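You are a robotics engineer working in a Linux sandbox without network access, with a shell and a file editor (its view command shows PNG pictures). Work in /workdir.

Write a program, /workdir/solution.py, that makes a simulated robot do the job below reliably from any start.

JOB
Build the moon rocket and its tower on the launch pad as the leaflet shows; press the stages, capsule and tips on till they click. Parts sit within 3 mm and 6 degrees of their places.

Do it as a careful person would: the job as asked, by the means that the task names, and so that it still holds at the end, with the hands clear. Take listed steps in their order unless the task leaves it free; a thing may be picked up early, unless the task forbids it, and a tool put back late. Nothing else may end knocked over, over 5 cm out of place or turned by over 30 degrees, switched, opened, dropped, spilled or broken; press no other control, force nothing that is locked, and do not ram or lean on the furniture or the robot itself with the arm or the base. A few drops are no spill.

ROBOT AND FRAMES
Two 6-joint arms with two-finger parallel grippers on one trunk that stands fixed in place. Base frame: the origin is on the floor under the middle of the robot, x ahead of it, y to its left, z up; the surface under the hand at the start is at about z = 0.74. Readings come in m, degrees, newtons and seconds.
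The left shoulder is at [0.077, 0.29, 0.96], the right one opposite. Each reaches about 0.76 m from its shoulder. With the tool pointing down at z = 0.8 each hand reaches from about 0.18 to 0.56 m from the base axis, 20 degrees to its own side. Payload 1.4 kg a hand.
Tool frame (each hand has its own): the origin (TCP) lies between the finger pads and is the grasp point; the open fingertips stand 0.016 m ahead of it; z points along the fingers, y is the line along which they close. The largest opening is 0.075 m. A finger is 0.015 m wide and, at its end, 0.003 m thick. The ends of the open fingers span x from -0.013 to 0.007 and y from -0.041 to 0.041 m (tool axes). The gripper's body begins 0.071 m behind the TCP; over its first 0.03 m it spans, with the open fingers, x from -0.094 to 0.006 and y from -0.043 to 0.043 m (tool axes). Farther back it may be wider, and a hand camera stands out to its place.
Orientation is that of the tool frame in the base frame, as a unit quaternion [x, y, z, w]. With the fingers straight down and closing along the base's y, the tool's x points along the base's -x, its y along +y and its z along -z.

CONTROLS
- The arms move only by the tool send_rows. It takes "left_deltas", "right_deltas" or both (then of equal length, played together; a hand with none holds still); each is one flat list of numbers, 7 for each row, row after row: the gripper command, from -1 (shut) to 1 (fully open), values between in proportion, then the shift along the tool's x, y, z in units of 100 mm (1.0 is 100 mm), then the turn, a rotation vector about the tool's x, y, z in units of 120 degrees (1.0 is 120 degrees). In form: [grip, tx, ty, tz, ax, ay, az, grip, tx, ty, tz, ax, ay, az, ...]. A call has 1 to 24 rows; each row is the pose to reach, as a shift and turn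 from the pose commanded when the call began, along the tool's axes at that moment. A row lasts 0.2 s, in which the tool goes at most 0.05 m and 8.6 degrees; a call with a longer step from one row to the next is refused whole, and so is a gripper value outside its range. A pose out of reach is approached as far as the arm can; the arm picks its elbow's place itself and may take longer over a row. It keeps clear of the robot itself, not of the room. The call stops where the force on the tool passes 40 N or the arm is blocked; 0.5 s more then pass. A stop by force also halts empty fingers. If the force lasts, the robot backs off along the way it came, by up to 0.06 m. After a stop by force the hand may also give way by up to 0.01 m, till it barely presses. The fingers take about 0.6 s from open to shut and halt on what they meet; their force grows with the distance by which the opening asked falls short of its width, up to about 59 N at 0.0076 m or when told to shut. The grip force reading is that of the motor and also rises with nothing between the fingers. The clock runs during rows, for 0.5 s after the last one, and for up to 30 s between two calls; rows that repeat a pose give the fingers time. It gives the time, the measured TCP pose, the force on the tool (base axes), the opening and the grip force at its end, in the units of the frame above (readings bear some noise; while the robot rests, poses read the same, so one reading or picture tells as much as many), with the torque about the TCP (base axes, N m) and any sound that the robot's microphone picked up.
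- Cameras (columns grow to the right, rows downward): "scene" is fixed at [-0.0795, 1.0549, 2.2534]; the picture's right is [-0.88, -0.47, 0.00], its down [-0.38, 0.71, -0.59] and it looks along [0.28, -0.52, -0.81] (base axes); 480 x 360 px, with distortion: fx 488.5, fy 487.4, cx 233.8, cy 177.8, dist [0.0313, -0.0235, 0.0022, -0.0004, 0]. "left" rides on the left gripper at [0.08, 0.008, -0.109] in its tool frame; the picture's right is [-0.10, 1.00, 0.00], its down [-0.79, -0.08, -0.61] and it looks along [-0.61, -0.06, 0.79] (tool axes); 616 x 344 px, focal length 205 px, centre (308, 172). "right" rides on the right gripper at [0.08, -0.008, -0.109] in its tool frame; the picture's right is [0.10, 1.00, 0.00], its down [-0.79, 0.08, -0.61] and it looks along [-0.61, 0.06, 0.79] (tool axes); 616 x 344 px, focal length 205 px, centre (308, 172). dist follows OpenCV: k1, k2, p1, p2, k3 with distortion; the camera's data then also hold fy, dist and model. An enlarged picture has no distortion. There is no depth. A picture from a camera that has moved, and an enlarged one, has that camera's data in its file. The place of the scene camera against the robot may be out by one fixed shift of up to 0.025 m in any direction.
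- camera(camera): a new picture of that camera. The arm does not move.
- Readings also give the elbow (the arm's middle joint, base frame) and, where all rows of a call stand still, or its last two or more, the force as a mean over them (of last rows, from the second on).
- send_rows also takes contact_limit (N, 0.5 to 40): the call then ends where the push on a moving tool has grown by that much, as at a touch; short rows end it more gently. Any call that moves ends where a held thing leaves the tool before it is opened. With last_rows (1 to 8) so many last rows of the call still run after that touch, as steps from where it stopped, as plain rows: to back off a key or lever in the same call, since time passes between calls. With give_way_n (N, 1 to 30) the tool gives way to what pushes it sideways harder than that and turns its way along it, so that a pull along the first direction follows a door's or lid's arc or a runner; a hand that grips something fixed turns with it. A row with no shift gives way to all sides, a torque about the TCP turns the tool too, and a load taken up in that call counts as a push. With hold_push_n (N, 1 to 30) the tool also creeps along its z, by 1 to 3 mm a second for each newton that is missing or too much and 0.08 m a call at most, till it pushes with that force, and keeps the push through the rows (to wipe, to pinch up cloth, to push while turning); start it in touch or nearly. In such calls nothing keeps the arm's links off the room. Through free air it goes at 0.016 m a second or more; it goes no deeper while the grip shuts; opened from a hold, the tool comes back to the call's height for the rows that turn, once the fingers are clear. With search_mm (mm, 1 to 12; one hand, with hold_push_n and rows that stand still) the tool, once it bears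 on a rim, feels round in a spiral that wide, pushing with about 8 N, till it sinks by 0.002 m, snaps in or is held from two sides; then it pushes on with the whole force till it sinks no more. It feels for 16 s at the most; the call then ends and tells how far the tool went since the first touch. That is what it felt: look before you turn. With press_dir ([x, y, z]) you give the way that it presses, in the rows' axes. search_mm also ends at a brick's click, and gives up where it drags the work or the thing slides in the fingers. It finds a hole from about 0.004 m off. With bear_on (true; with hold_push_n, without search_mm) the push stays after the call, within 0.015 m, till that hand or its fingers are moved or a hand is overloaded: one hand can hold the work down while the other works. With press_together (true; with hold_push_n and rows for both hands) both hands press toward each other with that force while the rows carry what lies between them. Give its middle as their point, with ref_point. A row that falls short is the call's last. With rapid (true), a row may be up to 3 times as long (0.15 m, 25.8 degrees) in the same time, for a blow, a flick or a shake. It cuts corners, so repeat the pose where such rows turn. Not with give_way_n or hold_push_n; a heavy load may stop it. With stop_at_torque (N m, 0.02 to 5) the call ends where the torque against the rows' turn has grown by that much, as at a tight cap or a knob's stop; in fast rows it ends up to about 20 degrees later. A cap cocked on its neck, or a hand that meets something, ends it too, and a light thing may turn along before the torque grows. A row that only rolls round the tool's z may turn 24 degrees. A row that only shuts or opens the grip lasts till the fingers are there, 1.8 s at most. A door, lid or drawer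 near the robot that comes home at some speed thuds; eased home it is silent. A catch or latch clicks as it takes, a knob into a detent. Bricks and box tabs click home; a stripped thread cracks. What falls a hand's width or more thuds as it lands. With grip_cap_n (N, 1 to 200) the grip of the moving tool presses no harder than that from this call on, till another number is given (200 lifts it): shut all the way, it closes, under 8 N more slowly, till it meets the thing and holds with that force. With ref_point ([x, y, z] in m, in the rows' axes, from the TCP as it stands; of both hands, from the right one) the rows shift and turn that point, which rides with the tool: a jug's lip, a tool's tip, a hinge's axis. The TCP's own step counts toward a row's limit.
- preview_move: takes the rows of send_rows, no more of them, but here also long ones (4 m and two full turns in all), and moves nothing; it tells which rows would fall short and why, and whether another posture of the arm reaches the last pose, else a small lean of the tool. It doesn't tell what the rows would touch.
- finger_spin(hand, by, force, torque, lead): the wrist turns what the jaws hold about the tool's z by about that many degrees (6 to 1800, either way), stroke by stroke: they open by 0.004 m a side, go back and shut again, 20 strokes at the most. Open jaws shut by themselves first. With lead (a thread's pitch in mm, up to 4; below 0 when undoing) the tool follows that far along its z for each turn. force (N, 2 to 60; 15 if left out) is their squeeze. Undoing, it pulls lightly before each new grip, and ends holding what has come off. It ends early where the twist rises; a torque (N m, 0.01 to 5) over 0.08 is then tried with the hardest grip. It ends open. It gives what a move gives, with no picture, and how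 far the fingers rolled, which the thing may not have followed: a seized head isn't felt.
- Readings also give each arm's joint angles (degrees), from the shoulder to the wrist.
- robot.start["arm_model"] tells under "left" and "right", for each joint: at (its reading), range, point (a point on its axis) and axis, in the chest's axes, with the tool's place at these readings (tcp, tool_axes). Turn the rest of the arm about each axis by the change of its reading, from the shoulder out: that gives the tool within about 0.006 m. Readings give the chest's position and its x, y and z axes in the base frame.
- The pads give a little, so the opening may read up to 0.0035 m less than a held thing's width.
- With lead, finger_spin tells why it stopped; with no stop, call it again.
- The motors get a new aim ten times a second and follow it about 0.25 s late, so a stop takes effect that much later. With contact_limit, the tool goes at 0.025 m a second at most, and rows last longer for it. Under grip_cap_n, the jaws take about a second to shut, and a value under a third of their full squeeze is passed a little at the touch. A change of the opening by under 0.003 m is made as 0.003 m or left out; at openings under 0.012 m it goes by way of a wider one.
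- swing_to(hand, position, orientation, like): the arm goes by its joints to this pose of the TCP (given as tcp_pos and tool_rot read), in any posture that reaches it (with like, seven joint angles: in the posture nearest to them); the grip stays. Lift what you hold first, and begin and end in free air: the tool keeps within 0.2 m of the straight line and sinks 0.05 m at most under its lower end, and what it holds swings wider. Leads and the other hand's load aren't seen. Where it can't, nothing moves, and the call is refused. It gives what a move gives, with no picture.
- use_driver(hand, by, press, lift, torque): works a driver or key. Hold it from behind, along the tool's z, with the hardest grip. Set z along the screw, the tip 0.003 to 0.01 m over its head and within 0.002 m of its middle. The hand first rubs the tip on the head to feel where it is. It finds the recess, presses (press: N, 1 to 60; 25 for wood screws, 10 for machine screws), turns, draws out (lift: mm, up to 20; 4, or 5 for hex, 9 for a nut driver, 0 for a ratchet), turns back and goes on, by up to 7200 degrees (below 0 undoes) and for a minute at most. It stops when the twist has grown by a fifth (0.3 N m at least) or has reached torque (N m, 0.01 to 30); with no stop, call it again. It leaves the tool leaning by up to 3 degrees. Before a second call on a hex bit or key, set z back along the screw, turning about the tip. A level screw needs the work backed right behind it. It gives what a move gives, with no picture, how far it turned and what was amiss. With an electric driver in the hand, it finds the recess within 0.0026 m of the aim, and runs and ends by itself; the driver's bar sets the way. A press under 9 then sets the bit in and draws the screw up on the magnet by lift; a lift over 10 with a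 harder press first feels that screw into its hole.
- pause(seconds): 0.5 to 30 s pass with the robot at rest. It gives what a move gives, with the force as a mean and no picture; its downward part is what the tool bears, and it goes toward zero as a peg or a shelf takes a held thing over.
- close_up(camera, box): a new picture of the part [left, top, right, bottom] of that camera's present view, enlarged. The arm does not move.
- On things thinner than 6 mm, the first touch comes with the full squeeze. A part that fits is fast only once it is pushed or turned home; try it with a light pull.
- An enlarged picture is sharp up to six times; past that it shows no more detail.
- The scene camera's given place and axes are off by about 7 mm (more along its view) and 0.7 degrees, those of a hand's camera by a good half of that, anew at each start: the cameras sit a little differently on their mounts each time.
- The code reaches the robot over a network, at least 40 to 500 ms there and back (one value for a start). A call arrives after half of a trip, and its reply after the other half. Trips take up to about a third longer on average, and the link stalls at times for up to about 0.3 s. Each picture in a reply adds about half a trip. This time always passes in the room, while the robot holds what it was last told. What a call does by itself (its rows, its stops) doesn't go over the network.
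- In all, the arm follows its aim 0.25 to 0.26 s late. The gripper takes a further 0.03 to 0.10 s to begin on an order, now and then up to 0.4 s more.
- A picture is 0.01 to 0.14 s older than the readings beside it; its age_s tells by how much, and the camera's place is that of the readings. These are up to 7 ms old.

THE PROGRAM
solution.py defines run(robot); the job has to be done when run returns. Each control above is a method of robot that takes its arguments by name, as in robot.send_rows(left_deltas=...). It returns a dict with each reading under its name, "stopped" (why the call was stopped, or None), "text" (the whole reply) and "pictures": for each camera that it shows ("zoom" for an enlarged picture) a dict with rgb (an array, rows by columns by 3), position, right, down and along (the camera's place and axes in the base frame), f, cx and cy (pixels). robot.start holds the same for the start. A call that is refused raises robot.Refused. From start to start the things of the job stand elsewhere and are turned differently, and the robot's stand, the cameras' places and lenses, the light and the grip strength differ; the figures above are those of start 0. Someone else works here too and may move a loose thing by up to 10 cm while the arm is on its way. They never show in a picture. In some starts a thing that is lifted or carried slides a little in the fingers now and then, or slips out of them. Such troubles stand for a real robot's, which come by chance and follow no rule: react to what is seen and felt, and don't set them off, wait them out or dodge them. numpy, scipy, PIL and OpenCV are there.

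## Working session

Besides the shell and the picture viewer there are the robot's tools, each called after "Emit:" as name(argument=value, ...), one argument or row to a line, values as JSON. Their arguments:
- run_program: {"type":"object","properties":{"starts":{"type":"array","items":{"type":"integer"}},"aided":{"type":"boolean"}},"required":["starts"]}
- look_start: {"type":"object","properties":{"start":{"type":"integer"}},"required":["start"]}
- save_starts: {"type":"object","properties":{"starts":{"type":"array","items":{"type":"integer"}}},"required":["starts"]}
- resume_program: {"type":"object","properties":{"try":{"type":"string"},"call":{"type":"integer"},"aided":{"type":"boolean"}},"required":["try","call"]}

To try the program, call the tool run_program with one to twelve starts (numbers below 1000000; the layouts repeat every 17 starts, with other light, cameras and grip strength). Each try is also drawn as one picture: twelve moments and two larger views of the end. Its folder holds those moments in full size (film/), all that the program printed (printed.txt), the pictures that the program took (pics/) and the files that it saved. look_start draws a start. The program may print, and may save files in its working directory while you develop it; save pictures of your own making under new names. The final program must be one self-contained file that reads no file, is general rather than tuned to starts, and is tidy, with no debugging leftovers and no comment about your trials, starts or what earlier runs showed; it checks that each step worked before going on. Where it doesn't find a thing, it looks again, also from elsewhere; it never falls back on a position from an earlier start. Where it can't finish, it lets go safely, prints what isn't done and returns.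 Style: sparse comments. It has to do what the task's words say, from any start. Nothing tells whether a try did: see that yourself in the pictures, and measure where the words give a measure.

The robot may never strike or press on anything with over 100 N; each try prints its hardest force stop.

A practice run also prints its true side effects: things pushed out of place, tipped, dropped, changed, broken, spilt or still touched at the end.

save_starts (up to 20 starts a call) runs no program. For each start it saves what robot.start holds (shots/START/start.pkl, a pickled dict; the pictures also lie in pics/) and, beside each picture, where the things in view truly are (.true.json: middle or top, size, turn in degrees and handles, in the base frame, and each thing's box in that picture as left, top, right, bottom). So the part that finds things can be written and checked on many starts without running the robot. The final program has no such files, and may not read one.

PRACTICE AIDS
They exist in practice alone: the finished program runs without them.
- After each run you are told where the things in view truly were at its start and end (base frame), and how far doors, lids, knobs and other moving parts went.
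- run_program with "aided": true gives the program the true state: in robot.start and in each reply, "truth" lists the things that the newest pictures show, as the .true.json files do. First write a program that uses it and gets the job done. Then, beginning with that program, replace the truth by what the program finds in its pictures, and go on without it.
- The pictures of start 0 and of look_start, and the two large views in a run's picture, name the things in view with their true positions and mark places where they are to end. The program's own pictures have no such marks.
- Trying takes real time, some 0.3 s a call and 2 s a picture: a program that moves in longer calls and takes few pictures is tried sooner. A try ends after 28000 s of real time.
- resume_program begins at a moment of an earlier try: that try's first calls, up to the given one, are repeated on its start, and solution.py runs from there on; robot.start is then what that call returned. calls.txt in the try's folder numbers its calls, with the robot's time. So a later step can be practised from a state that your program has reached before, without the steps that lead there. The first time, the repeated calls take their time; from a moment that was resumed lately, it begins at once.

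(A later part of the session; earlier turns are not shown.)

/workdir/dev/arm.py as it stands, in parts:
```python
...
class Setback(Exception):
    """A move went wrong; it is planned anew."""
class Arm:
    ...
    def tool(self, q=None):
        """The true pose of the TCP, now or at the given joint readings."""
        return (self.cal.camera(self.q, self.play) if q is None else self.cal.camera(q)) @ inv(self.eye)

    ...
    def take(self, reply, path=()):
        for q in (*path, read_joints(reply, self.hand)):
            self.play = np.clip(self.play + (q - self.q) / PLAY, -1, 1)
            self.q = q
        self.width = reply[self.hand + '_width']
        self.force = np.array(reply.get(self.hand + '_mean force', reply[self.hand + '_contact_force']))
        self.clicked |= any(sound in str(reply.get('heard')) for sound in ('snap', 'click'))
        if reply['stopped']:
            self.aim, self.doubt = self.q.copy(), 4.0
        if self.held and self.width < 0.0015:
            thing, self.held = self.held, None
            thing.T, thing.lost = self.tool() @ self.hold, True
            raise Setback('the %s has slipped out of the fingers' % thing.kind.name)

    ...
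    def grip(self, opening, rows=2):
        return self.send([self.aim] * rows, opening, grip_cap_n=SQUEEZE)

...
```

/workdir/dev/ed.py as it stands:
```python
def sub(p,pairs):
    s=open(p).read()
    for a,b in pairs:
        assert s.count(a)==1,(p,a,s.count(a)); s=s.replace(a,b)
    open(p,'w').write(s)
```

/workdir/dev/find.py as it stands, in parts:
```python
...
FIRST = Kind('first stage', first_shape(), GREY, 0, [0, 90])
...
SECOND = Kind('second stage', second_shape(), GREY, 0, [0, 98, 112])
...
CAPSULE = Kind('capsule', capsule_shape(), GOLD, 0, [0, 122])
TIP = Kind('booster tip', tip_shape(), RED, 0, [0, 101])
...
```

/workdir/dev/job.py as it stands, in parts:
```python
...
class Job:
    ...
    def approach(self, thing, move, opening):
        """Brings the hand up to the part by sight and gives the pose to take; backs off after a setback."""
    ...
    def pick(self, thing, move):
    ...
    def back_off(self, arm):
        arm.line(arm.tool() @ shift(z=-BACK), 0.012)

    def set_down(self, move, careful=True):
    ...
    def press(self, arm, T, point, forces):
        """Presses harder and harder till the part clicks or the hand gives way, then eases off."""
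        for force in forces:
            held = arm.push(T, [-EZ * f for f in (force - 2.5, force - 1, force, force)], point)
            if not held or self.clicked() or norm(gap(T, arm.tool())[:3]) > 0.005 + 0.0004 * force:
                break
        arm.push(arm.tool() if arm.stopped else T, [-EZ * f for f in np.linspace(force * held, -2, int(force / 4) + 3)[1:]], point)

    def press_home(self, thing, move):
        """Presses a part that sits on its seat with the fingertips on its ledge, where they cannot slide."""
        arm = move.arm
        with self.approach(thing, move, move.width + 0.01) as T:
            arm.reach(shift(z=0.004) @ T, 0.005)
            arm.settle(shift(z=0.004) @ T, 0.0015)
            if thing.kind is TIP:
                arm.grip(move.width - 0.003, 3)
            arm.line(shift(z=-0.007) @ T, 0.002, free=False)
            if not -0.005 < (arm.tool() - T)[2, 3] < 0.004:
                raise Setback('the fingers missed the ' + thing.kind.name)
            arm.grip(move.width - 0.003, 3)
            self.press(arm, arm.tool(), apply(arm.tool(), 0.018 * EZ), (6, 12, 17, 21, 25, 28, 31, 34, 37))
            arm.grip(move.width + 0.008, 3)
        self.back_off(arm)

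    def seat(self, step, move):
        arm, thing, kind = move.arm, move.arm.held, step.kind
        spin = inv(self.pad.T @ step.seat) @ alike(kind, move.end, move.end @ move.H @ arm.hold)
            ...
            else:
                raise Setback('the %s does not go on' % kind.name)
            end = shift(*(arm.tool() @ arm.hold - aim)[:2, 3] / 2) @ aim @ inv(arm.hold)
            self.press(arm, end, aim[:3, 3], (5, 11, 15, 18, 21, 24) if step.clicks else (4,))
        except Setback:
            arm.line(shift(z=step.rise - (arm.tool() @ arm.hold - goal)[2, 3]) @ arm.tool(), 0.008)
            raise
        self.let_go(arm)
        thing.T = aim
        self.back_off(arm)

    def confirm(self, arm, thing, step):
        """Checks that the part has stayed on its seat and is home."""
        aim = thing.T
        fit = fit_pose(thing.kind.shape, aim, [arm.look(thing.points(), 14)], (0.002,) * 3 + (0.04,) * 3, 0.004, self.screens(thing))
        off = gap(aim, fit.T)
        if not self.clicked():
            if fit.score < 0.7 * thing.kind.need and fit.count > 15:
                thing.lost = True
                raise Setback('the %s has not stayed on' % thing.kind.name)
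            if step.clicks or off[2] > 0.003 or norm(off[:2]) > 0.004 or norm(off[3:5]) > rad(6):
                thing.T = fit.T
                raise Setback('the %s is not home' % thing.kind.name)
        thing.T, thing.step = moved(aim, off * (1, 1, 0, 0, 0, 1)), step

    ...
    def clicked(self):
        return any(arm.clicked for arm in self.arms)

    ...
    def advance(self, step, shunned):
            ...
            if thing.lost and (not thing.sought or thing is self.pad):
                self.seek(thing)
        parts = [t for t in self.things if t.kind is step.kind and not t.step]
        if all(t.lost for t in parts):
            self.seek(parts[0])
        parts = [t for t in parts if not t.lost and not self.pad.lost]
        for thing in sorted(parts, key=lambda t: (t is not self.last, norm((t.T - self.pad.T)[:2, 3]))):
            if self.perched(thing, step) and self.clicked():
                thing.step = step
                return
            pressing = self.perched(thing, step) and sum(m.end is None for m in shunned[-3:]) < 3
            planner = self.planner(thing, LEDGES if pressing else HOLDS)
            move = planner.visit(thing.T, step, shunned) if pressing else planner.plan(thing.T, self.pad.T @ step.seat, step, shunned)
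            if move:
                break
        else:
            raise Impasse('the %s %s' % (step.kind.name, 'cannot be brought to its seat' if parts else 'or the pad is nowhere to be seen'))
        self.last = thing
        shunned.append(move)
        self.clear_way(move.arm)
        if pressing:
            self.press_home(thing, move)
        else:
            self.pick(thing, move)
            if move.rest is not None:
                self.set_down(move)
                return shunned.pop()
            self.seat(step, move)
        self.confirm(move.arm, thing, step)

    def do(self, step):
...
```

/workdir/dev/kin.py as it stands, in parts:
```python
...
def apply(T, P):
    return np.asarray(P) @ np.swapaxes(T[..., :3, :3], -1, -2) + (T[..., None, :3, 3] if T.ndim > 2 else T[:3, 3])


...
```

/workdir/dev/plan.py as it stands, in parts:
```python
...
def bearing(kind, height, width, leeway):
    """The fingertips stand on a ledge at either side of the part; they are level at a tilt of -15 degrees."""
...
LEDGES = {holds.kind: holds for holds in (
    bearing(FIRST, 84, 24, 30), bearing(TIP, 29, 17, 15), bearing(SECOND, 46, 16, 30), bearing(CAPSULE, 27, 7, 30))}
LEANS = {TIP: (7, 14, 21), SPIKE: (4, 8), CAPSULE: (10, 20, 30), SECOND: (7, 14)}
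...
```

```bash
cd /workdir/dev; python - <<'E'
from ed import sub
sub('job.py',[
("""            if thing.kind is TIP:
                arm.grip(move.width - 0.003, 3)
""","""            arm.grip(move.width, 3)
"""),
("""            arm.grip(move.width - 0.003, 3)
            self.press(arm, arm.tool(), apply(arm.tool(), 0.018 * EZ), (6, 12, 17, 21, 25, 28, 31, 34, 37))
            arm.grip(move.width + 0.008, 3)
        self.back_off(arm)
""","""            self.press(arm, arm.tool(), apply(arm.tool(), 0.018 * EZ), (6, 12, 17, 21, 25, 28, 31, 34, 37))
            arm.grip(move.width + 0.008, 3)
        self.back_off(arm)
        if not self.clicked():
            raise Setback('the %s has not clicked' % thing.kind.name)
"""),
("with self.approach(thing, move, move.width + 0.01) as T:","with self.approach(thing, move, move.width + 0.008) as T:"),
("""                thing.step = step
                return
""","""                thing.T, thing.step = self.pad.T @ step.seat, step
                return
"""),
("""            self.press_home(thing, move)
        else:
            self.pick(thing, move)
            if move.rest is not None:
                self.set_down(move)
                return shunned.pop()
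            self.seat(step, move)
        self.confirm(move.arm, thing, step)
""","""            return self.press_home(thing, move)
        self.pick(thing, move)
        self.seat(step, move) if move.rest is None else self.set_down(move)
        shunned.pop()
"""),
("""        thing.T = aim
        self.back_off(arm)
""","""        thing.T = aim
        self.back_off(arm)
        self.confirm(arm, thing, step)
"""),
("""                thing.T = fit.T
                raise Setback('the %s is not home' % thing.kind.name)
""","""                thing.T = fit.T
                raise Setback('the %s is not home yet' % thing.kind.name)
"""),
])
sub('plan.py',[("bearing(FIRST, 84, 24, 30), bearing(TIP, 29, 17, 15), bearing(SECOND, 46, 16, 30), bearing(CAPSULE, 27, 7, 30)","bearing(FIRST, 84, 27, 30), bearing(TIP, 29, 14, 15), bearing(SECOND, 46, 19, 30), bearing(CAPSULE, 27, 9.5, 30)")])
sub('arm.py',[("if self.held and self.width < 0.0015:","if self.held and (self.width < 0.0015 or 'left the tool' in str(reply['stopped'])):")])
E
cat > /workdir/dev/tr.sh <<'E'
#!/bin/bash
# brief view of a run's traces
for d in /workdir/runs/$1_start*; do echo "== $(basename $d) $(tail -1 $d/trace.txt | cut -c1-60) done $(grep -c DONE $d/trace.txt) plans $(grep -c PLAN $d/trace.txt)"; grep -E 'SETBACK|SEARCH \[|thud|stopped|press_home|Error|Impasse|None$' $d/trace.txt | cut -c1-${2:-130} | head -${3:-25}; done
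E
chmod +x tr.sh; python -c "import devrun"
```

```text
(no output)
```

Emit:
run_program(
  starts=[34,35,37,39,46,47],
  aided=true,
)

```text
start 34: the program ran to its end; ended at 1551 s after 837 calls; force stops 0; side effects: none; picture: runs/026_start34/film.png
truly, at the start (base frame, m): launch pad middle [0.565, 0.186, 0.764], turned 5.0 degrees; tail unit middle [0.343, 0.381, 0.772], turned -170.0 degrees; tail fin middle [0.406, 0.377, 0.775], turned -88.0 degrees; short booster pair middle [0.386, 0.156, 0.816], turned -35.0 degrees; tail fin middle [0.404, 0.452, 0.775], turned -87.0 degrees; short booster pair middle [0.598, 0.411, 0.816], turned -99.0 degrees; booster yoke middle [0.372, -0.157, 0.755], turned -66.0 degrees; launch tower middle [0.609, -0.052, 0.833], turned -88.0 degrees; first stage middle [0.36, 0.505, 0.77], turned -134.0 degrees; red booster tip middle [0.34, -0.307, 0.751], turned -85.0 degrees; red booster tip middle [0.642, -0.12, 0.759], turned -95.0 degrees; red booster tip middle [0.659, 0.011, 0.759], turned -23.0 degrees; red booster tip middle [0.457, -0.273, 0.759], turned 168.0 degrees; second stage middle [0.657, -0.186, 0.768], turned -68.0 degrees; crew capsule middle [0.52, -0.119, 0.765], turned 49.0 degrees; nose spike middle [0.521, -0.032, 0.755], turned -18.0 degrees
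truly, at the end (base frame, m): launch pad middle [0.565, 0.186, 0.764], turned 5.0 degrees; tail unit middle [0.565, 0.186, 0.79], turned -175.0 degrees; tail fin middle [0.562, 0.222, 0.794], turned 4.0 degrees; short booster pair middle [0.601, 0.189, 0.834], turned 5.0 degrees; tail fin middle [0.568, 0.15, 0.794], turned -174.0 degrees; short booster pair middle [0.529, 0.183, 0.834], turned -175.0 degrees; booster yoke middle [0.565, 0.186, 0.895], turned 5.0 degrees; launch tower middle [0.638, 0.243, 0.851], turned 95.0 degrees; first stage middle [0.565, 0.186, 0.859], turned 87.0 degrees; red booster tip middle [0.599, 0.206, 0.91], turned 9.0 degrees; red booster tip middle [0.528, 0.2, 0.91], turned -157.0 degrees; red booster tip middle [0.531, 0.166, 0.91], turned -65.0 degrees; red booster tip middle [0.602, 0.172, 0.91], turned -176.0 degrees; second stage middle [0.565, 0.186, 0.93], turned -20.0 degrees; crew capsule middle [0.565, 0.186, 0.965], turned 36.0 degrees; nose spike middle [0.565, 0.186, 0.992], turned -2.0 degrees
the booster tip is not home yet; trying again
the booster tip has not clicked; trying again
the second stage is not home yet; trying again

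start 35: the program ran to its end; ended at 2383 s after 1427 calls; force stops 0; side effects: rk tip0 broken; rk tip1 is still touched; picture: runs/026_start35/film.png
truly, at the start (base frame, m): launch pad middle [0.422, 0.15, 0.764], turned -90.0 degrees; tail unit middle [0.308, 0.283, 0.772], turned -93.0 degrees; tail fin middle [0.322, 0.41, 0.775], turned -90.0 degrees; short booster pair middle [0.399, 0.34, 0.816], turned 21.0 degrees; tail fin middle [0.322, 0.485, 0.775], turned -90.0 degrees; short booster pair middle [0.494, 0.415, 0.816], turned -11.0 degrees; booster yoke middle [0.275, 0.059, 0.755], turned 142.0 degrees; launch tower middle [0.512, -0.025, 0.833], turned -90.0 degrees; first stage middle [0.404, 0.459, 0.77], turned -170.0 degrees; red booster tip middle [0.535, 0.029, 0.759], turned -7.0 degrees; red booster tip middle [0.462, -0.108, 0.759], turned 141.0 degrees; red booster tip middle [0.528, 0.127, 0.759], turned -120.0 degrees; red booster tip middle [0.275, -0.105, 0.759], turned 153.0 degrees; second stage middle [0.511, -0.233, 0.768], turned -35.0 degrees; crew capsule middle [0.262, 0.166, 0.765], turned -108.0 degrees; nose spike middle [0.324, -0.085, 0.755], turned -27.0 degrees
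truly, at the end (base frame, m): launch pad middle [0.422, 0.15, 0.764], turned -90.0 degrees; tail unit middle [0.422, 0.149, 0.79], turned -90.0 degrees; short booster pair middle [0.422, 0.114, 0.834], turned 90.0 degrees; tail fin middle [0.386, 0.15, 0.794], turned 89.0 degrees; short booster pair middle [0.422, 0.186, 0.834], turned -90.0 degrees; booster yoke middle [0.422, 0.15, 0.895], turned -90.0 degrees; launch tower middle [0.512, -0.025, 0.833], turned -90.0 degrees; first stage middle [0.422, 0.149, 0.859], turned 109.0 degrees; red booster tip middle [-8.6, 20.35, -59.983], turned -173.0 degrees; red booster tip middle [0.438, 0.187, 0.96], turned 43.0 degrees; red booster tip middle [0.405, 0.186, 0.91], turned -69.0 degrees; red booster tip middle [0.275, -0.106, 0.759], turned 153.0 degrees; second stage middle [0.511, -0.233, 0.768], turned -35.0 degrees; crew capsule middle [0.262, 0.166, 0.765], turned -109.0 degrees; nose spike middle [0.324, -0.085, 0.755], turned -27.0 degrees; rocket board middle [0.412, 0.15, 0.751], turned -90.0 degrees
the first stage does not go on; trying again
the fingers closed beside the booster tip; trying again
the booster tip is not where it was; trying again
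the fingers closed beside the booster tip; trying again
there is no free way for the right hand; trying again
the booster tip is not where it was; trying again
the booster tip is not home yet; trying again
the booster tip has not clicked; trying again
the booster tip is not where it was; trying again
the booster tip does not go on; trying again
the booster tip is not where it was; trying again
the booster tip does not go on; trying again
the booster tip does not go on; trying again
the booster tip does not go on; trying again
the booster tip is not where it was; trying again
the booster tip does not go on; trying again
the booster tip does not go on; trying again
Traceback (most recent call last):
  File "/workdir/dev/devrun.py", line 83, in run
    try: main(SPY,job,CFG)
         ~~~~^^^^^^^^^^^^^
  File "solution.py", line 9, in main
    job.do(step)
    ~~~~~~^^^^^^
  File "/workdir/dev/job.py", line 457, in do
    raise Impasse('the %s would not go on' % step.kind.name)
job.Impasse: the booster tip would not go on

start 37: the program ran to its end; ended at 1121 s after 786 calls; force stops 0; side effects: none; picture: runs/026_start37/film.png
truly, at the start (base frame, m): launch pad middle [0.48, 0.071, 0.764], turned 171.0 degrees; tail unit middle [0.317, 0.29, 0.772], turned -132.0 degrees; tail fin middle [0.376, 0.36, 0.775], turned -90.0 degrees; short booster pair middle [0.542, 0.237, 0.816], turned 95.0 degrees; tail fin middle [0.376, 0.435, 0.775], turned -90.0 degrees; short booster pair middle [0.328, 0.493, 0.816], turned -160.0 degrees; booster yoke middle [0.294, 0.005, 0.753], turned -107.0 degrees; launch tower middle [0.565, -0.075, 0.833], turned -90.0 degrees; first stage middle [0.558, 0.478, 0.77], turned -41.0 degrees; red booster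 tip middle [0.391, -0.065, 0.759], turned -128.0 degrees; red booster tip middle [0.455, -0.099, 0.759], turned 142.0 degrees; red booster tip middle [0.414, -0.154, 0.759], turned -127.0 degrees; red booster tip middle [0.576, -0.289, 0.759], turned -8.0 degrees; second stage middle [0.292, 0.179, 0.763], turned 137.0 degrees; crew capsule middle [0.492, -0.282, 0.765], turned -164.0 degrees; nose spike middle [0.354, -0.084, 0.755], turned 145.0 degrees
truly, at the end (base frame, m): launch pad middle [0.48, 0.071, 0.764], turned 171.0 degrees; tail unit middle [0.48, 0.071, 0.79], turned -8.0 degrees; tail fin middle [0.475, 0.035, 0.794], turned 170.0 degrees; short booster pair middle [0.445, 0.077, 0.834], turned -9.0 degrees; tail fin middle [0.486, 0.107, 0.794], turned -10.0 degrees; short booster pair middle [0.516, 0.065, 0.834], turned -9.0 degrees; booster yoke middle [0.481, 0.071, 0.895], turned -9.0 degrees; launch tower middle [0.395, 0.034, 0.851], turned -8.0 degrees; first stage middle [0.48, 0.071, 0.859], turned 73.0 degrees; red booster tip middle [0.519, 0.082, 0.91], turned 146.0 degrees; red booster tip middle [0.513, 0.049, 0.91], turned -19.0 degrees; red booster tip middle [0.448, 0.094, 0.91], turned 67.0 degrees; red booster tip middle [0.442, 0.06, 0.91], turned -169.0 degrees; second stage middle [0.48, 0.071, 0.93], turned -136.0 degrees; crew capsule middle [0.48, 0.071, 0.965], turned -177.0 degrees; nose spike middle [0.48, 0.071, 0.992], turned -173.0 degrees
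the capsule is not home yet; trying again
the launch tower is not home yet; trying again

start 39: the program ran to its end; ended at 2309 s after 1253 calls; force stops 0; side effects: rk upper broken; picture: runs/026_start39/film.png
truly, at the start (base frame, m): launch pad middle [0.503, 0.145, 0.764], turned 165.0 degrees; tail unit middle [0.298, 0.219, 0.772], turned 88.0 degrees; tail fin middle [0.353, 0.42, 0.775], turned -89.0 degrees; short booster pair middle [0.365, 0.322, 0.816], turned -68.0 degrees; tail fin middle [0.352, 0.495, 0.775], turned -89.0 degrees; short booster pair middle [0.444, 0.416, 0.816], turned -134.0 degrees; booster yoke middle [0.332, -0.011, 0.755], turned -3.0 degrees; launch tower middle [0.552, -0.011, 0.833], turned -89.0 degrees; first stage middle [0.435, 0.545, 0.77], turned -179.0 degrees; red booster tip middle [0.275, -0.193, 0.751], turned -134.0 degrees; red booster tip middle [0.594, -0.145, 0.759], turned -138.0 degrees; red booster tip middle [0.538, -0.262, 0.751], turned -148.0 degrees; red booster tip middle [0.578, -0.205, 0.759], turned 149.0 degrees; second stage middle [0.519, -0.07, 0.768], turned -47.0 degrees; crew capsule middle [0.312, 0.102, 0.765], turned 71.0 degrees; nose spike middle [0.327, -0.253, 0.749], turned -3.0 degrees
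truly, at the end (base frame, m): launch pad middle [0.503, 0.145, 0.764], turned 165.0 degrees; tail unit middle [0.503, 0.144, 0.79], turned -15.0 degrees; tail fin middle [0.493, 0.109, 0.794], turned 165.0 degrees; short booster pair middle [0.468, 0.154, 0.834], turned -15.0 degrees; tail fin middle [0.512, 0.18, 0.794], turned -16.0 degrees; short booster pair middle [0.538, 0.135, 0.834], turned 165.0 degrees; booster yoke middle [0.502, 0.144, 0.895], turned -15.0 degrees; launch tower middle [0.552, -0.011, 0.833], turned -89.0 degrees; first stage middle [0.503, 0.144, 0.859], turned 173.0 degrees; red booster tip middle [0.472, 0.17, 0.91], turned -168.0 degrees; red booster tip middle [0.542, 0.152, 0.91], turned 22.0 degrees; red booster tip middle [0.464, 0.137, 0.91], turned 10.0 degrees; red booster tip middle [0.533, 0.119, 0.91], turned 40.0 degrees; second stage middle [-8.55, 24.377, -60.004], turned 141.0 degrees; crew capsule middle [0.312, 0.102, 0.765], turned 71.0 degrees; nose spike middle [0.327, -0.255, 0.748], turned -7.0 degrees
the fin does not go on; trying again
the booster tip is not home yet; trying again
the booster tip has not clicked; trying again
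the booster tip has not clicked; trying again
the booster tip has not clicked; trying again
the booster tip is not home yet; trying again
the fingers closed beside the second stage; trying again
the second stage is not where it was; trying again
the second stage is not where it was; trying again
the second stage is not where it was; trying again
the second stage is not where it was; trying again
v/job.py", line 459, in do
    self.advance(step, shunned)
    ~~~~~~~~~~~~^^^^^^^^^^^^^^^
  File "/workdir/dev/devrun.py", line 36, in g
    r=f(*a,**k)
  File "/workdir/dev/job.py", line 440, in advance
    raise Impasse('the %s %s' % (step.kind.name, 'cannot be brought to its seat' if parts else 'or the pad is nowhere to be seen'))
job.Impasse: the second stage or the pad is nowhere to be seen

start 46: the program ran to its end; ended at 1588 s after 928 calls; force stops 0; side effects: rk capsule broken; picture: runs/026_start46/film.png
truly, at the start (base frame, m): launch pad middle [0.492, 0.19, 0.764], turned -7.0 degrees; tail unit middle [0.335, 0.143, 0.769], turned -13.0 degrees; tail fin middle [0.422, 0.46, 0.775], turned -90.0 degrees; short booster pair middle [0.397, 0.424, 0.816], turned -84.0 degrees; tail fin middle [0.422, 0.535, 0.775], turned -90.0 degrees; short booster pair middle [0.618, 0.471, 0.816], turned -46.0 degrees; booster yoke middle [0.351, 0.007, 0.755], turned -165.0 degrees; launch tower middle [0.612, 0.025, 0.833], turned -90.0 degrees; first stage middle [0.592, 0.567, 0.77], turned -8.0 degrees; red booster tip middle [0.631, -0.157, 0.759], turned -58.0 degrees; red booster tip middle [0.503, -0.015, 0.759], turned 71.0 degrees; red booster tip middle [0.5, -0.273, 0.751], turned -125.0 degrees; second stage middle [0.559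, 0.035, 0.768], turned -85.0 degrees; crew capsule middle [0.639, 0.11, 0.765], turned 55.0 degrees; nose spike middle [0.431, -0.039, 0.755], turned 112.0 degrees; rocket board middle [0.512, 0.2, 0.751], turned -90.0 degrees
truly, at the end (base frame, m): launch pad middle [0.492, 0.19, 0.764], turned -7.0 degrees; tail unit middle [0.492, 0.19, 0.79], turned 173.0 degrees; short booster pair middle [0.528, 0.185, 0.834], turned 173.0 degrees; tail fin middle [0.488, 0.154, 0.794], turned 172.0 degrees; short booster pair middle [0.456, 0.195, 0.834], turned 173.0 degrees; booster yoke middle [0.492, 0.19, 0.895], turned -7.0 degrees; launch tower middle [0.612, 0.025, 0.833], turned -90.0 degrees; first stage middle [0.492, 0.19, 0.859], turned 135.0 degrees; red booster tip middle [0.458, 0.211, 0.91], turned 131.0 degrees; red booster tip middle [0.526, 0.169, 0.91], turned -113.0 degrees; red booster tip middle [0.454, 0.178, 0.91], turned -133.0 degrees; red booster tip middle [0.53, 0.202, 0.91], turned 75.0 degrees; second stage middle [0.492, 0.19, 0.93], turned 75.0 degrees; crew capsule middle [-8.51, 25.397, -59.983], turned 55.0 degrees; nose spike middle [0.431, -0.039, 0.755], turned 112.0 degrees; rocket board middle [0.512, 0.2, 0.751], turned -90.0 degrees
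the first stage is not where it was; trying again
the fingers closed beside the capsule; trying again
the capsule is not where it was; trying again
ir/dev/job.py", line 459, in do
    self.advance(step, shunned)
    ~~~~~~~~~~~~^^^^^^^^^^^^^^^
  File "/workdir/dev/devrun.py", line 36, in g
    r=f(*a,**k)
  File "/workdir/dev/job.py", line 440, in advance
    raise Impasse('the %s %s' % (step.kind.name, 'cannot be brought to its seat' if parts else 'or the pad is nowhere to be seen'))
job.Impasse: the capsule or the pad is nowhere to be seen

start 47: the program ran to its end; ended at 740 s after 480 calls; force stops 0; side effects: none; picture: runs/026_start47/film.png
truly, at the start (base frame, m): launch pad middle [0.474, 0.193, 0.763], turned -175.0 degrees; tail unit middle [0.475, 0.348, 0.772], turned -124.0 degrees; tail fin middle [0.48, 0.399, 0.775], turned -90.0 degrees; short booster pair middle [0.566, 0.322, 0.816], turned -17.0 degrees; tail fin middle [0.48, 0.474, 0.775], turned -90.0 degrees; short booster pair middle [0.636, 0.424, 0.816], turned 56.0 degrees; booster yoke middle [0.447, -0.081, 0.755], turned -5.0 degrees; launch tower middle [0.669, -0.036, 0.833], turned -90.0 degrees; first stage middle [0.634, 0.482, 0.77], turned -90.0 degrees; red booster tip middle [0.486, -0.241, 0.759], turned -86.0 degrees; red booster tip middle [0.716, -0.149, 0.759], turned 67.0 degrees; red booster tip middle [0.58, 0.029, 0.759], turned 95.0 degrees; red booster tip middle [0.396, -0.178, 0.753], turned -153.0 degrees; second stage middle [0.43, -0.276, 0.763], turned -66.0 degrees; crew capsule middle [0.707, 0.023, 0.765], turned -11.0 degrees; nose spike middle [0.698, -0.102, 0.755], turned 37.0 degrees
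truly, at the end (base frame, m): launch pad middle [0.474, 0.193, 0.763], turned -175.0 degrees; tail unit middle [0.474, 0.193, 0.789], turned 5.0 degrees; tail fin middle [0.477, 0.156, 0.793], turned -173.0 degrees; short booster pair middle [0.566, 0.322, 0.816], turned -17.0 degrees; tail fin middle [0.514, 0.327, 0.751], turned -91.0 degrees; short booster pair middle [0.636, 0.424, 0.816], turned 56.0 degrees; booster yoke middle [0.447, -0.081, 0.755], turned -5.0 degrees; launch tower middle [0.669, -0.036, 0.833], turned -90.0 degrees; first stage middle [0.634, 0.482, 0.77], turned -90.0 degrees; red booster tip middle [0.486, -0.241, 0.759], turned -86.0 degrees; red booster tip middle [0.716, -0.149, 0.759], turned 67.0 degrees; red booster tip middle [0.58, 0.029, 0.759], turned 95.0 degrees; red booster tip middle [0.396, -0.178, 0.753], turned -156.0 degrees; second stage middle [0.428, -0.277, 0.763], turned -81.0 degrees; crew capsule middle [0.707, 0.023, 0.765], turned -11.0 degrees
the fin has shifted in the fingers; trying again
the fin has shifted in the fingers; trying again
the fin has shifted in the fingers; trying again
the fin has shifted in the fingers; trying again
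the fin has shifted in the fingers; trying again
the fingers closed beside the fin; trying again
the fin is not where it was; trying again
orkdir/dev/job.py", line 459, in do
    self.advance(step, shunned)
    ~~~~~~~~~~~~^^^^^^^^^^^^^^^
  File "/workdir/dev/devrun.py", line 36, in g
    r=f(*a,**k)
  File "/workdir/dev/job.py", line 440, in advance
    raise Impasse('the %s %s' % (step.kind.name, 'cannot be brought to its seat' if parts else 'or the pad is nowhere to be seen'))
job.Impasse: the fin or the pad is nowhere to be seen
```

```bash
cd /workdir/runs; for s in 35 39 46; do grep -B9 'closed beside' 026_start$s/trace.txt | cut -c1-150; echo; done; grep -h 'grip 0.0' 026_start*/trace.txt | awk '{print $7}' | sort -n | awk '{a[NR]=$1} END{print NR,a[1],a[int(NR/10)],a[int(NR/2)],a[int(NR*0.9)],a[NR]}'; for s in 34 35 37 39 46 47; do echo $s $(grep -h 'grip 0.0' 026_start$s/trace.txt | awk '{print $7}' | head -30); done
```

```text
 433   line err [-1.   0.4 -2.9 -0.   0.2  0.1] F [ 1.1 -1.   0. ] w 42.1
 435   fit measure booster tip sc 0.84 n 76 d [ 0.2 -0.4  0.3 -0.   0.1 -0. ] sd [0.2 0.3 0.4] true [ 0.1  0.5 -1.1] y-120.0 t101
 436   line err [-0.6  0.6 -0.7 -0.   0.  -0.1] F [-2.6  0.3 -0.1] w 42.1
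 437   line err [ 1.9 -0.2  1.5 -0.2 -0.4 -0.1] F [-0.1 -0.6  1. ] w 42.1
 438   line err [-2.   0.8 -1.2  0.2  0.4  0.1] F [ 0.4 -0.3  0.1] w 42.1
 439   line err [ 3.2 -0.9  0.  -0.2 -0.6  0.1] F [-3.1  0.7  0.2] w 42.1
 439   settle err [ 3.2 -0.9  0.  -0.2 -0.6  0.1] F [-3.1  0.7  0.2] w 42.1
 440   grip 0.0 -> 21.8 f 29.2
 441   grip 42.4 -> 42.8 f 0.1
 441 SETBACK the fingers closed beside the booster tip
--
 533   line err [ 0.7  1.6  1.3 -0.1 -0.1  0. ] F [0.2 0.7 0.6] w 40.7
 535   fit measure booster tip sc 0.85 n 85 d [-0.2 -0.2  0.  -0.1  0.2  0. ] sd [0.2 0.1 0.4] true [ 0.8  1.1 -0.5] y-7.0 t101
 536   line err [ 3.2 -0.8 -0.  -0.2 -0.6 -0.2] F [-3.5  1.2  0.2] w 40.7
 537   line err [-1.5  1.2 -3.5  0.1  0.5  0.2] F [ 3.1 -0.3  3.1] w 40.7
 538   line err [-2.   0.8 -0.4  0.3  0.5 -0. ] F [ 0.   0.  -0.9] w 40.7
 539   line err [ 5.6 -2.3  8.4 -0.6 -1.4  0.1] F [ 4.1 -1.8 -0.1] w 40.7
 539   settle err [ 5.6 -2.3  8.4 -0.6 -1.4  0.1] F [ 4.1 -1.8 -0.1] w 40.7
 540   grip 0.0 -> 0.0 f 11.8
 541   grip 41.0 -> 41.4 f 0.0
 541 SETBACK the fingers closed beside the booster tip

 864   fit measure second stage sc 0.80 n 202 d [-2.8 -0.2 -0.1  0.1 -0.  -1.1] sd [0.1 0.5 0.1] true [-7.9 -0.6  0.1] y144.0 t98
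 865   line err [-1.   0.3 -0.1 -0.1  0.4  0.2] F [-0.4  0.8  1.6] w 54.9
 867   fit measure second stage sc 0.77 n 192 d [-0.2 -0.   0.   0.1 -0.   0. ] sd [0.1 0.3 0.1] true [-7.7 -0.6  0.1] y144.0 t98
 868   line err [-0.8  0.1 -0.2  0.1  0.1  0. ] F [ 0.1  1.2 -0.1] w 54.9
 869   line err [-0.1 -0.1  0.5  0.   0.   0. ] F [0.1 0.4 0.4] w 54.9
 869   settle err [-0.1 -0.1  0.5  0.   0.   0. ] F [0.1 0.4 0.4] w 54.9
 870    !! stopped in row 2 (left hand): the held thing left the tool; the commanded pose is now the measured one ['heard: crash', 'stopped in row 2 (
 871   grip 0.0 -> 9.9 f 29.0
 872   grip 55.0 -> 54.6 f 0.0
 872 SETBACK the fingers closed beside the second stage

 710   fit measure capsule sc 0.60 n 125 d [ 1.   0.6 -0.5  0.1 -0.5 -1. ] sd [0.5 0.1 0.3] true [ 0.5 -0.6  0.5] y55.0 t0
 711   line err [-0.2 -0.6 -0.4 -0.1 -0.2  0.1] F [-2.1  0.9  0.5] w 26.2
 713   fit measure capsule sc 0.59 n 121 d [-0.6 -0.1 -0.1  0.2  0.3  0. ] sd [0.4 0.1 0.2] true [ 1.1 -0.5  0.6] y55.0 t0
 714   line err [-0.7 -1.4  0.  -0.  -0.2 -0.1] F [-2.9  1.5 -0.3] w 26.2
 715   line err [0.8 0.5 0.8 0.1 0.1 0.1] F [-1.8  0.   0.4] w 26.2
 715   settle err [0.8 0.5 0.8 0.1 0.1 0.1] F [-1.8  0.   0.4] w 26.2
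 716    !! None ['heard: crash']
 716   grip 0.0 -> 0.0 f 3.3
 717   grip 27.0 -> 26.9 f 0.1
 717 SETBACK the fingers closed beside the capsule

113 3.3 27.7 29.0 32.9 44.8
34 27.3 31.0 36.2 28.3 28.5 29.3 28.4 28.4 28.5 27.7 29.0 29.9 29.1 28.8 27.9 29.7 29.0 28.9 28.6 32.3 27.9 27.5
35 28.7 35.9 35.9 35.6 29.2 28.6 28.0 28.5 28.5 29.2 28.2 28.2 11.8 27.2 28.1 28.6 27.1 27.2 27.6 28.0 28.7 28.1
37 28.4 32.1 32.0 29.7 29.2 28.8 29.5 29.2 29.0 29.6 29.6 28.5 30.1 28.2 29.4 29.6 29.7 29.4 28.4 29.2 29.0
39 31.6 35.2 34.2 34.8 28.4 27.8 27.3 33.3 27.7 32.4 28.3 28.2 33.2 27.8 32.9 33.3 33.3 32.2 27.9 29.0
46 28.3 30.9 30.9 30.0 29.6 28.0 28.3 29.2 29.0 28.1 27.7 28.1 27.9 29.1 28.7 29.1 27.8 28.7 27.3 3.3
47 29.5 31.0 30.4 30.9 30.4 30.7 31.3 44.8
```

```bash
cd /workdir/runs; grep -h crash 026_start*/trace.txt | cut -c1-150; grep PLAN 026_start39/trace.txt | awk '$1>850 && $1<875' | cut -c1-150;  grep PLAN 026_start46/trace.txt | awk '$1>700 && $1<720' | cut -c1-150; grep -E 'PLAN|SETBACK|SEARCH|heard|DONE' 026_start35/trace.txt | awk '$1>400 && $1<900' | cut -c1-170
```

```text
 647    !! None ['heard: crash']
 870    !! stopped in row 2 (left hand): the held thing left the tool; the commanded pose is now the measured one ['heard: crash', 'stopped in row 2 (
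 716    !! None ['heard: crash']
 859 PLAN t1439 cpu87 second stage [359.7 -57.4 771.7] left cost 3.3 w35 tilt -46->45 rest [410. -50. 748.] 0 H[ 4.2  0.  44.4]
 873 PLAN t1467 cpu91 second stage [356.2 -57.7 771.6] left cost 4.1 w35 tilt -38->53 rest [450. -10. 748.] 0 H[ 9.   0.  46.4]
 704 PLAN t1164 cpu82 capsule [637.5 110.1 748. ] left cost 4.6 w7 tilt -45->-44 seat H[-9.2  0.  43.6]
 718 PLAN t1191 cpu86 capsule [637.9 110.6 747.4] left cost 5.5 w7 tilt -38->-37 seat H[-7.7  0.  44.7]
 427 DONE yoke False
 427 PLAN t641 cpu39 booster tip [543.4 130.1 762.8] left cost 7.0 w34 tilt -12->-12 rest [427.2 -30.  762.8] 101 H[-10.8   0.4  12.3]
 441 SETBACK the fingers closed beside the booster tip
 442 PLAN t672 cpu46 booster tip [544.8 129.6 763.4] left cost 7.1 w34 tilt -4->-4 rest [368.6 -24.9 762.8] 101 H[-12.8   4.   15.8]
 447 SETBACK the booster tip is not where it was
 467 SEARCH [('booster tip', array([547., 139., 763.]), 101)] lost []
 467 PLAN t709 cpu55 booster tip [546.9 139.4 762.8] right cost 4.9 w25 tilt -41->39 rest [360. -10. 748.] 0 H[10.8  0.  18.4]
 492 PLAN t765 cpu56 booster tip [360.  -10.2 748. ] left cost 1.9 w25 tilt -8->-8 seat H[-2.4  0.  21.8]
 522    !! None ['heard: snap']
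 527 DONE booster tip True
 527 PLAN t820 cpu63 booster tip [518.6  19.  762.8] left cost 6.5 w25 tilt 19->11 rest [374.9  -1.4 762.8] 101 H[-13.   0.   6.]
 541 SETBACK the fingers closed beside the booster tip
 542 PLAN t850 cpu69 booster tip [520.   18.3 762.7] right cost 7.4 w34 tilt -38->-27 rest [ 388.6 -174.9  762.8] 101 H[-8.5  1.3 10.5]
 543 SETBACK there is no free way for the right hand
 543 PLAN t860 cpu75 booster tip [520.   18.3 762.7] left cost 7.8 w25 tilt 18->11 rest [374.9  -1.4 762.8] 101 H[-13.   0.   6.]
 547 SETBACK the booster tip is not where it was
 570 SEARCH [('booster tip', array([529.,   5., 763.]), 101)] lost []
 570 PLAN t907 cpu83 booster tip [529.3   5.  762.8] right cost 7.4 w25 tilt -34->-19 rest [ 380.  -177.2  762.8] 101 H[-10.8   0.   -0.4]
 596 PLAN t960 cpu85 booster tip [ 378.6 -177.5  762.8] left cost 3.7 w25 tilt -49->53 seat H[ 9.7  0.  19.7]
 635 SETBACK the booster tip is not home yet
 635 PLAN t1029 cpu86 booster tip [435.8 185.6 892.7] left cost 1.3 w14 tilt -15->-15 visit H[-5.7  0.  45.9]
 647    !! None ['heard: crash']
 650 SETBACK the booster tip has not clicked
 650 PLAN t1054 cpu87 booster tip [437.1 186.1 892.6] left cost 2.5 w14 tilt -22->-22 visit H[-5.1  0.  45.3]
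 654 SETBACK the booster tip is not where it was
 673 SEARCH [] lost ['booster tip']
 673 SEARCH [] lost ['booster tip']
 673 SEARCH [] lost ['booster tip']
 694 SEARCH [] lost ['booster tip']
 694 SEARCH [] lost ['booster tip']
 694 SEARCH [] lost ['booster tip']
 713 SEARCH [] lost ['booster tip']
 713 SEARCH [] lost ['booster tip']
 713 SEARCH [] lost ['booster tip']
 732 SEARCH [] lost ['booster tip']
 755 SEARCH [] lost ['booster tip']
 755 PLAN t1243 cpu146 booster tip [ 475.6 -116.5  762.8] left cost 4.9 w25 tilt -41->60 seat H[10.8  0.  18.4]
 845 SETBACK the booster tip does not go on
 853 PLAN t1414 cpu150 booster tip [540.2 321.  748. ] left cost 3.5 w25 tilt -0->-0 seat H[-1.  0. 22.]
 858 SETBACK the booster tip is not where it was
 877 SEARCH [('booster tip', array([527., 336., 763.]), 101)] lost ['booster tip']
 877 PLAN t1447 cpu159 booster tip [526.8 335.8 762.8] left cost 8.2 w25 tilt -3->-3 rest [418.6 -44.9 762.8] 101 H[11.   0.   6.6]
```

```bash
cd /workdir/runs; awk '$1>=95 && $1<=260' 026_start47/trace.txt | grep -v 'fit check_hold fin sc 0.[0-3]' | cut -c1-150 | head -70
```

```text
  95   cal n8 [ 0.   0.4 -0.  -0.   0.   0. ]
  95   fit sight_pad group sc 0.77 n 447 d [-0.2 -0.4  0.5 -0.2  0.2  0.1] sd [0.1 0.1 0.2] 
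  95   settle err [-0.9  1.5 -0.2  0.  -0.5 -1.1] F [0.1 0.1 0.5] w 42.8
  96   line err [-2.2 -0.  -1.9  0.2  0.5 -0.2] F [ 0.2  0.2 -0.8] w 42.8
  98   fit check_hold tail unit sc 0.41 n 206 d [-0.2  0.4 -0.5 -0.4 -0.8 -1.3] sd [0.3 0.2 0.4] true [ 8.3 -1.1  0.6] y6.0 t6
  98   fit check_hold tail unit sc 0.49 n 164 d [-0.4  0.7 -0.5 -2.3 -1.5 -1.6] sd [0.3 0.2 0.4] true [ 8.5 -1.4  0.6] y6.0 t6
  98   fit check_hold tail unit sc 0.60 n 164 d [-0.5  1.3  2.8 -3.9 -2.9  2.2] sd [0.3 0.2 0.4] true [ 7.6 -2.4  3.2] y6.0 t6
  98   fit check_hold tail unit sc 0.32 n 164 d [ 0.8  1.9  2.2  0.3 -0.6 -0.4] sd [0.3 0.2 0.4] true [11.   1.6  0.7] y6.0 t6
  98   fit check_hold tail unit sc 0.37 n 165 d [-1.4 -0.9 -1.1  0.7 -2.2  0.3] sd [0.3 0.2 0.5] true [ 5.1 -4.3  2.2] y6.0 t6
  98   fit check_hold tail unit sc 0.49 n 164 d [ 2.3  3.3 -0.3  6.1 -9.3 -1.8] sd [0.3 0.2 0.4] true [ 8.3 -1.4  0.6] y6.0 t6
  98   fit check_hold tail unit sc 0.33 n 166 d [ 1.2  1.9  0.1  3.4 -3.3  1.8] sd [0.3 0.2 0.5] true [ 8.4 -0.3  6.1] y6.0 t6
  98   fit check_hold tail unit sc 0.27 n 165 d [ 0.8  1.5 -0.8 -3.6 -1.2  0.3] sd [0.3 0.2 0.5] true [13.5  4.7  4. ] y6.0 t6
  98   fit check_hold tail unit sc 0.41 n 166 d [-0.4  0.2 -0.2  1.3 -3.7  0.5] sd [0.3 0.2 0.4] true [ 6.6 -2.7  1.6] y6.0 t6
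  98   fit check_hold tail unit sc 0.45 n 164 d [-2.9 -2.2 -1.6 -9.1  6.1 -0.3] sd [0.3 0.2 0.5] true [ 8.6 -1.1  0.6] y6.0 t6
  98   fit check_hold tail unit sc 0.42 n 164 d [-2.9 -2.   2.6 -9.1  6.8 -1.6] sd [0.3 0.2 0.5] true [ 7.6 -1.6  2.4] y6.0 t6
  98   fit check_hold tail unit sc 0.31 n 161 d [ 0.1  0.8 -0.2 -2.4  1.2 -1.5] sd [0.3 0.2 0.5] true [9.3 0.1 2.2] y6.0 t6
  98   fit check_hold tail unit sc 0.25 n 164 d [-1.7 -1.3 -0.4 -2.3  0.3 -3. ] sd [0.5 0.3 0.6] true [ 3.  -6.4  0.5] y6.0 t6
  98   fit check_hold tail unit sc 0.25 n 165 d [-0.2  0.2 -1.   0.6 -1.4 -1.3] sd [0.3 0.2 0.4] true [14.1  5.1  0.5] y6.0 t6
  98   fit check_hold tail unit sc 0.27 n 165 d [ 0.3  0.4  1.4  0.8 -2.  -1.1] sd [0.3 0.2 0.4] true [12.7  4.7  4. ] y6.0 t6
  98   fit check_hold tail unit sc 0.23 n 165 d [ 0.1  1.5 -1.3  2.1 -3.9 -2.3] sd [0.3 0.3 0.5] true [17.6  8.1  3.7] y6.0 t6
  98   fit check_hold tail unit sc 0.31 n 165 d [ 2.4  3.2  1.5  7.  -6.3 -1.1] sd [0.4 0.2 0.5] true [ 7.1 -2.3 -0.9] y6.0 t6
  98   fit check_hold tail unit sc 0.23 n 154 d [ 1.5  0.4 -3.1 -2.3  1.8  1.8] sd [0.4 0.3 0.5] true [ 1.4 -6.8 -0.2] y6.0 t6
  98   fit check_hold tail unit sc 0.24 n 152 d [-1.2 -0.7 -0.6 -0.8  0.8  0.8] sd [0.4 0.4 0.5] true [ 3.2 -6.1  3.2] y6.0 t6
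  98   fit check_hold tail unit sc 0.29 n 153 d [-2.2  0.4  1.4 -2.6 -0.8 -0.6] sd [0.3 0.3 0.4] true [ 8.9 -2.6 -1.9] y6.0 t6
  98   fit check_hold tail unit sc 0.23 n 152 d [-0.7 -0.1 -2.8 -3.7  5.1  1.1] sd [0.5 0.4 0.6] true [ -0.7 -10.8   0.5] y6.0 t6
  98   fit sight_host launch pad sc 0.80 n 259 d [ 0.3  0.2 -0.2 -0.1  0.1  0. ] sd [0.2 0.1 0.2] true [ 9.1 -1.  -1.2] y-175.0 t1
  99   line err [-1.4 -0.1 -0.5 -0.   0.1  0.2] F [-0.5  1.2 -0.5] w 42.8
 100   line err [ 1.4  0.2  1.6 -0.1 -0.3  0.1] F [ 0.4 -0.4  0.6] w 42.8
 101   line err [ 1.1  0.6  1.   0.1 -0.2  0.2] F [-0.4  0.8  0.8] w 42.8
 101 LOWER tail unit True [ 1.3  0.7 -0.3  0.1 -0.2  0.2]
 102   push err [ 0.5  0.4 -4.   0.1 -0.1  0.2] F [-1.5 -0.1  2.9] w 42.8 [-0. -0. -4.]
 103   push err [ 1.   0.4 -3.1  0.1 -0.2  0.2] F [1.  1.  0.4] w 42.8 [0. 0. 2.]
 104   grip 56.8 -> 56.8 f 0.1
 105   line err [-0.2  0.5 -0.2 -0.1  0.1 -0.2] F [ 0.3 -0.3 -0.8] w 56.8
 107   fit confirm tail unit sc 0.68 n 209 d [ 0.5 -0.2 -0.3 -0.2 -0.3 -0.7] sd [0.2 0.2 0.3] true [ 8.9 -0.8  0.2] y5.0 t1
 107 DONE tail unit False
 107 PLAN t140 cpu25 fin [470.3 400.1 748. ] left cost 1.2 w4 tilt -15->-15 seat H[-0.   3.5 41.5]
 108   go left [13. 29. 97. 37.  0. 12.]
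 110   cal n9 [ 0.1 -0.   0.   0.   0.  -0. ]
 111   fit measure fin sc 0.66 n 91 d [ 0.4  0.2 -0.1 -0.2 -0.5  0.9] sd [0.5 0.1 0.7] true [ 9.3 -1.3 -0.4] y-90.0 t0
 112   line err [-0.4  0.2  0.7  0.  -0.2 -0.1] F [-0.8 -0.2  0.6] w 23.8
 114   fit measure fin sc 0.62 n 94 d [ 0.3 -0.6 -0.3  0.1 -0.4 -0.2] sd [0.4 0.1 0.6] true [ 9.1 -0.7 -0.1] y-90.0 t0
 115   line err [ 0.5 -0.2  0.6  0.  -0.  -0. ] F [-0.4  0.4  0.6] w 23.8
 116   line err [-1.3 -1.1 -2.4 -0.3  0.4 -0.1] F [-1.1  0.2  0.3] w 23.8
 117   line err [ 2.4  1.5  0.7  0.3 -0.2  0.2] F [ 0.1  0.6 -0.3] w 23.8
 118   line err [ 1.3  0.1  0.5  0.1 -0.4 -0.1] F [ 1.8  0.7 -0.1] w 23.8
 118   settle err [ 1.3  0.1  0.5  0.1 -0.4 -0.1] F [ 1.8  0.7 -0.1] w 23.8
 119   grip 0.0 -> 3.3 f 31.0
 120   line err [-1.6 -0.3 -0.8 -0.3  0.4 -0. ] F [-0.3  0.1 -1.3] w 3.3
 121   line err [-0.8  0.1 -1.  -0.   0.4 -0. ] F [ 0.4 -0.5  0.3] w 3.3
 123 SETBACK the fin has shifted in the fingers
 123 set_down
 124   go left [  6.  25. 101.  47.  12.  72.]
 126   cal n10 [-0.3  0.  -0.1 -0.   0.1  0. ]
 127   line err [ 1.7  0.4  0.3 -0.1  0.   0. ] F [0.8 0.3 0.5] w 3.3
 128   line err [ 0.7  0.1  1.  -0.  -0.1  0.1] F [-0.5 -0.1  3.8] w 3.3
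 129   grip 17.3 -> 17.3 f 0.0
 130   line err [-0.9  0.8 -0.1  0.1 -0.2  0.1] F [ 0.9 -0.1 -0.1] w 17.3
 130 PLAN t174 cpu25 fin [430.8 330.1 748. ] left cost 1.8 w4 tilt 7->7 seat H[-0.   5.8 34.1]
 131   go left [-6. 35. 91. 55. -9. 60.]
 133   cal n11 [ 0.3  0.   0.1 -0.  -0.  -0. ]
 134   fit measure fin sc 0.79 n 75 d [ 3.6  2.9  0.3 -0.   0.2 -0.4] sd [0.1 0.2 0.7] true [10.5 -1.1 -0.8] y-158.0 t0
 135   line err [ 1.6 -0.4  0.2 -0.  -0.1  0.2] F [-0.3 -0.7  1.1] w 24.3
 137   fit measure fin sc 0.76 n 102 d [ 0.7 -0.2  0.1  0.1 -0.1 -0.1] sd [0.1 0.2 0.6] true [ 9.9 -0.9 -0.9] y-158.0 t0
 138   line err [-0.4  0.5 -0.9 -0.1  0.3  0.4] F [-0.7  0.3  1.2] w 24.3
 139   line err [-0.1 -0.6 -1.7 -0.1 -0.2 -0.2] F [ 0.1 -0.1  0. ] w 24.3
 140   line err [-1.8  1.1 -0.6  0.3  0.3 -0.1] F [-2.1  0.4  0.5] w 24.3
 141   line err [ 2.  -0.7  1.5 -0.1 -0.4 -0.1] F [-0.4  0.1  0.2] w 24.3
 141   settle err [ 2.  -0.7  1.5 -0.1 -0.4 -0.1] F [-0.4  0.1  0.2] w 24.3
 142   grip 0.0 -> 3.3 f 30.4
```

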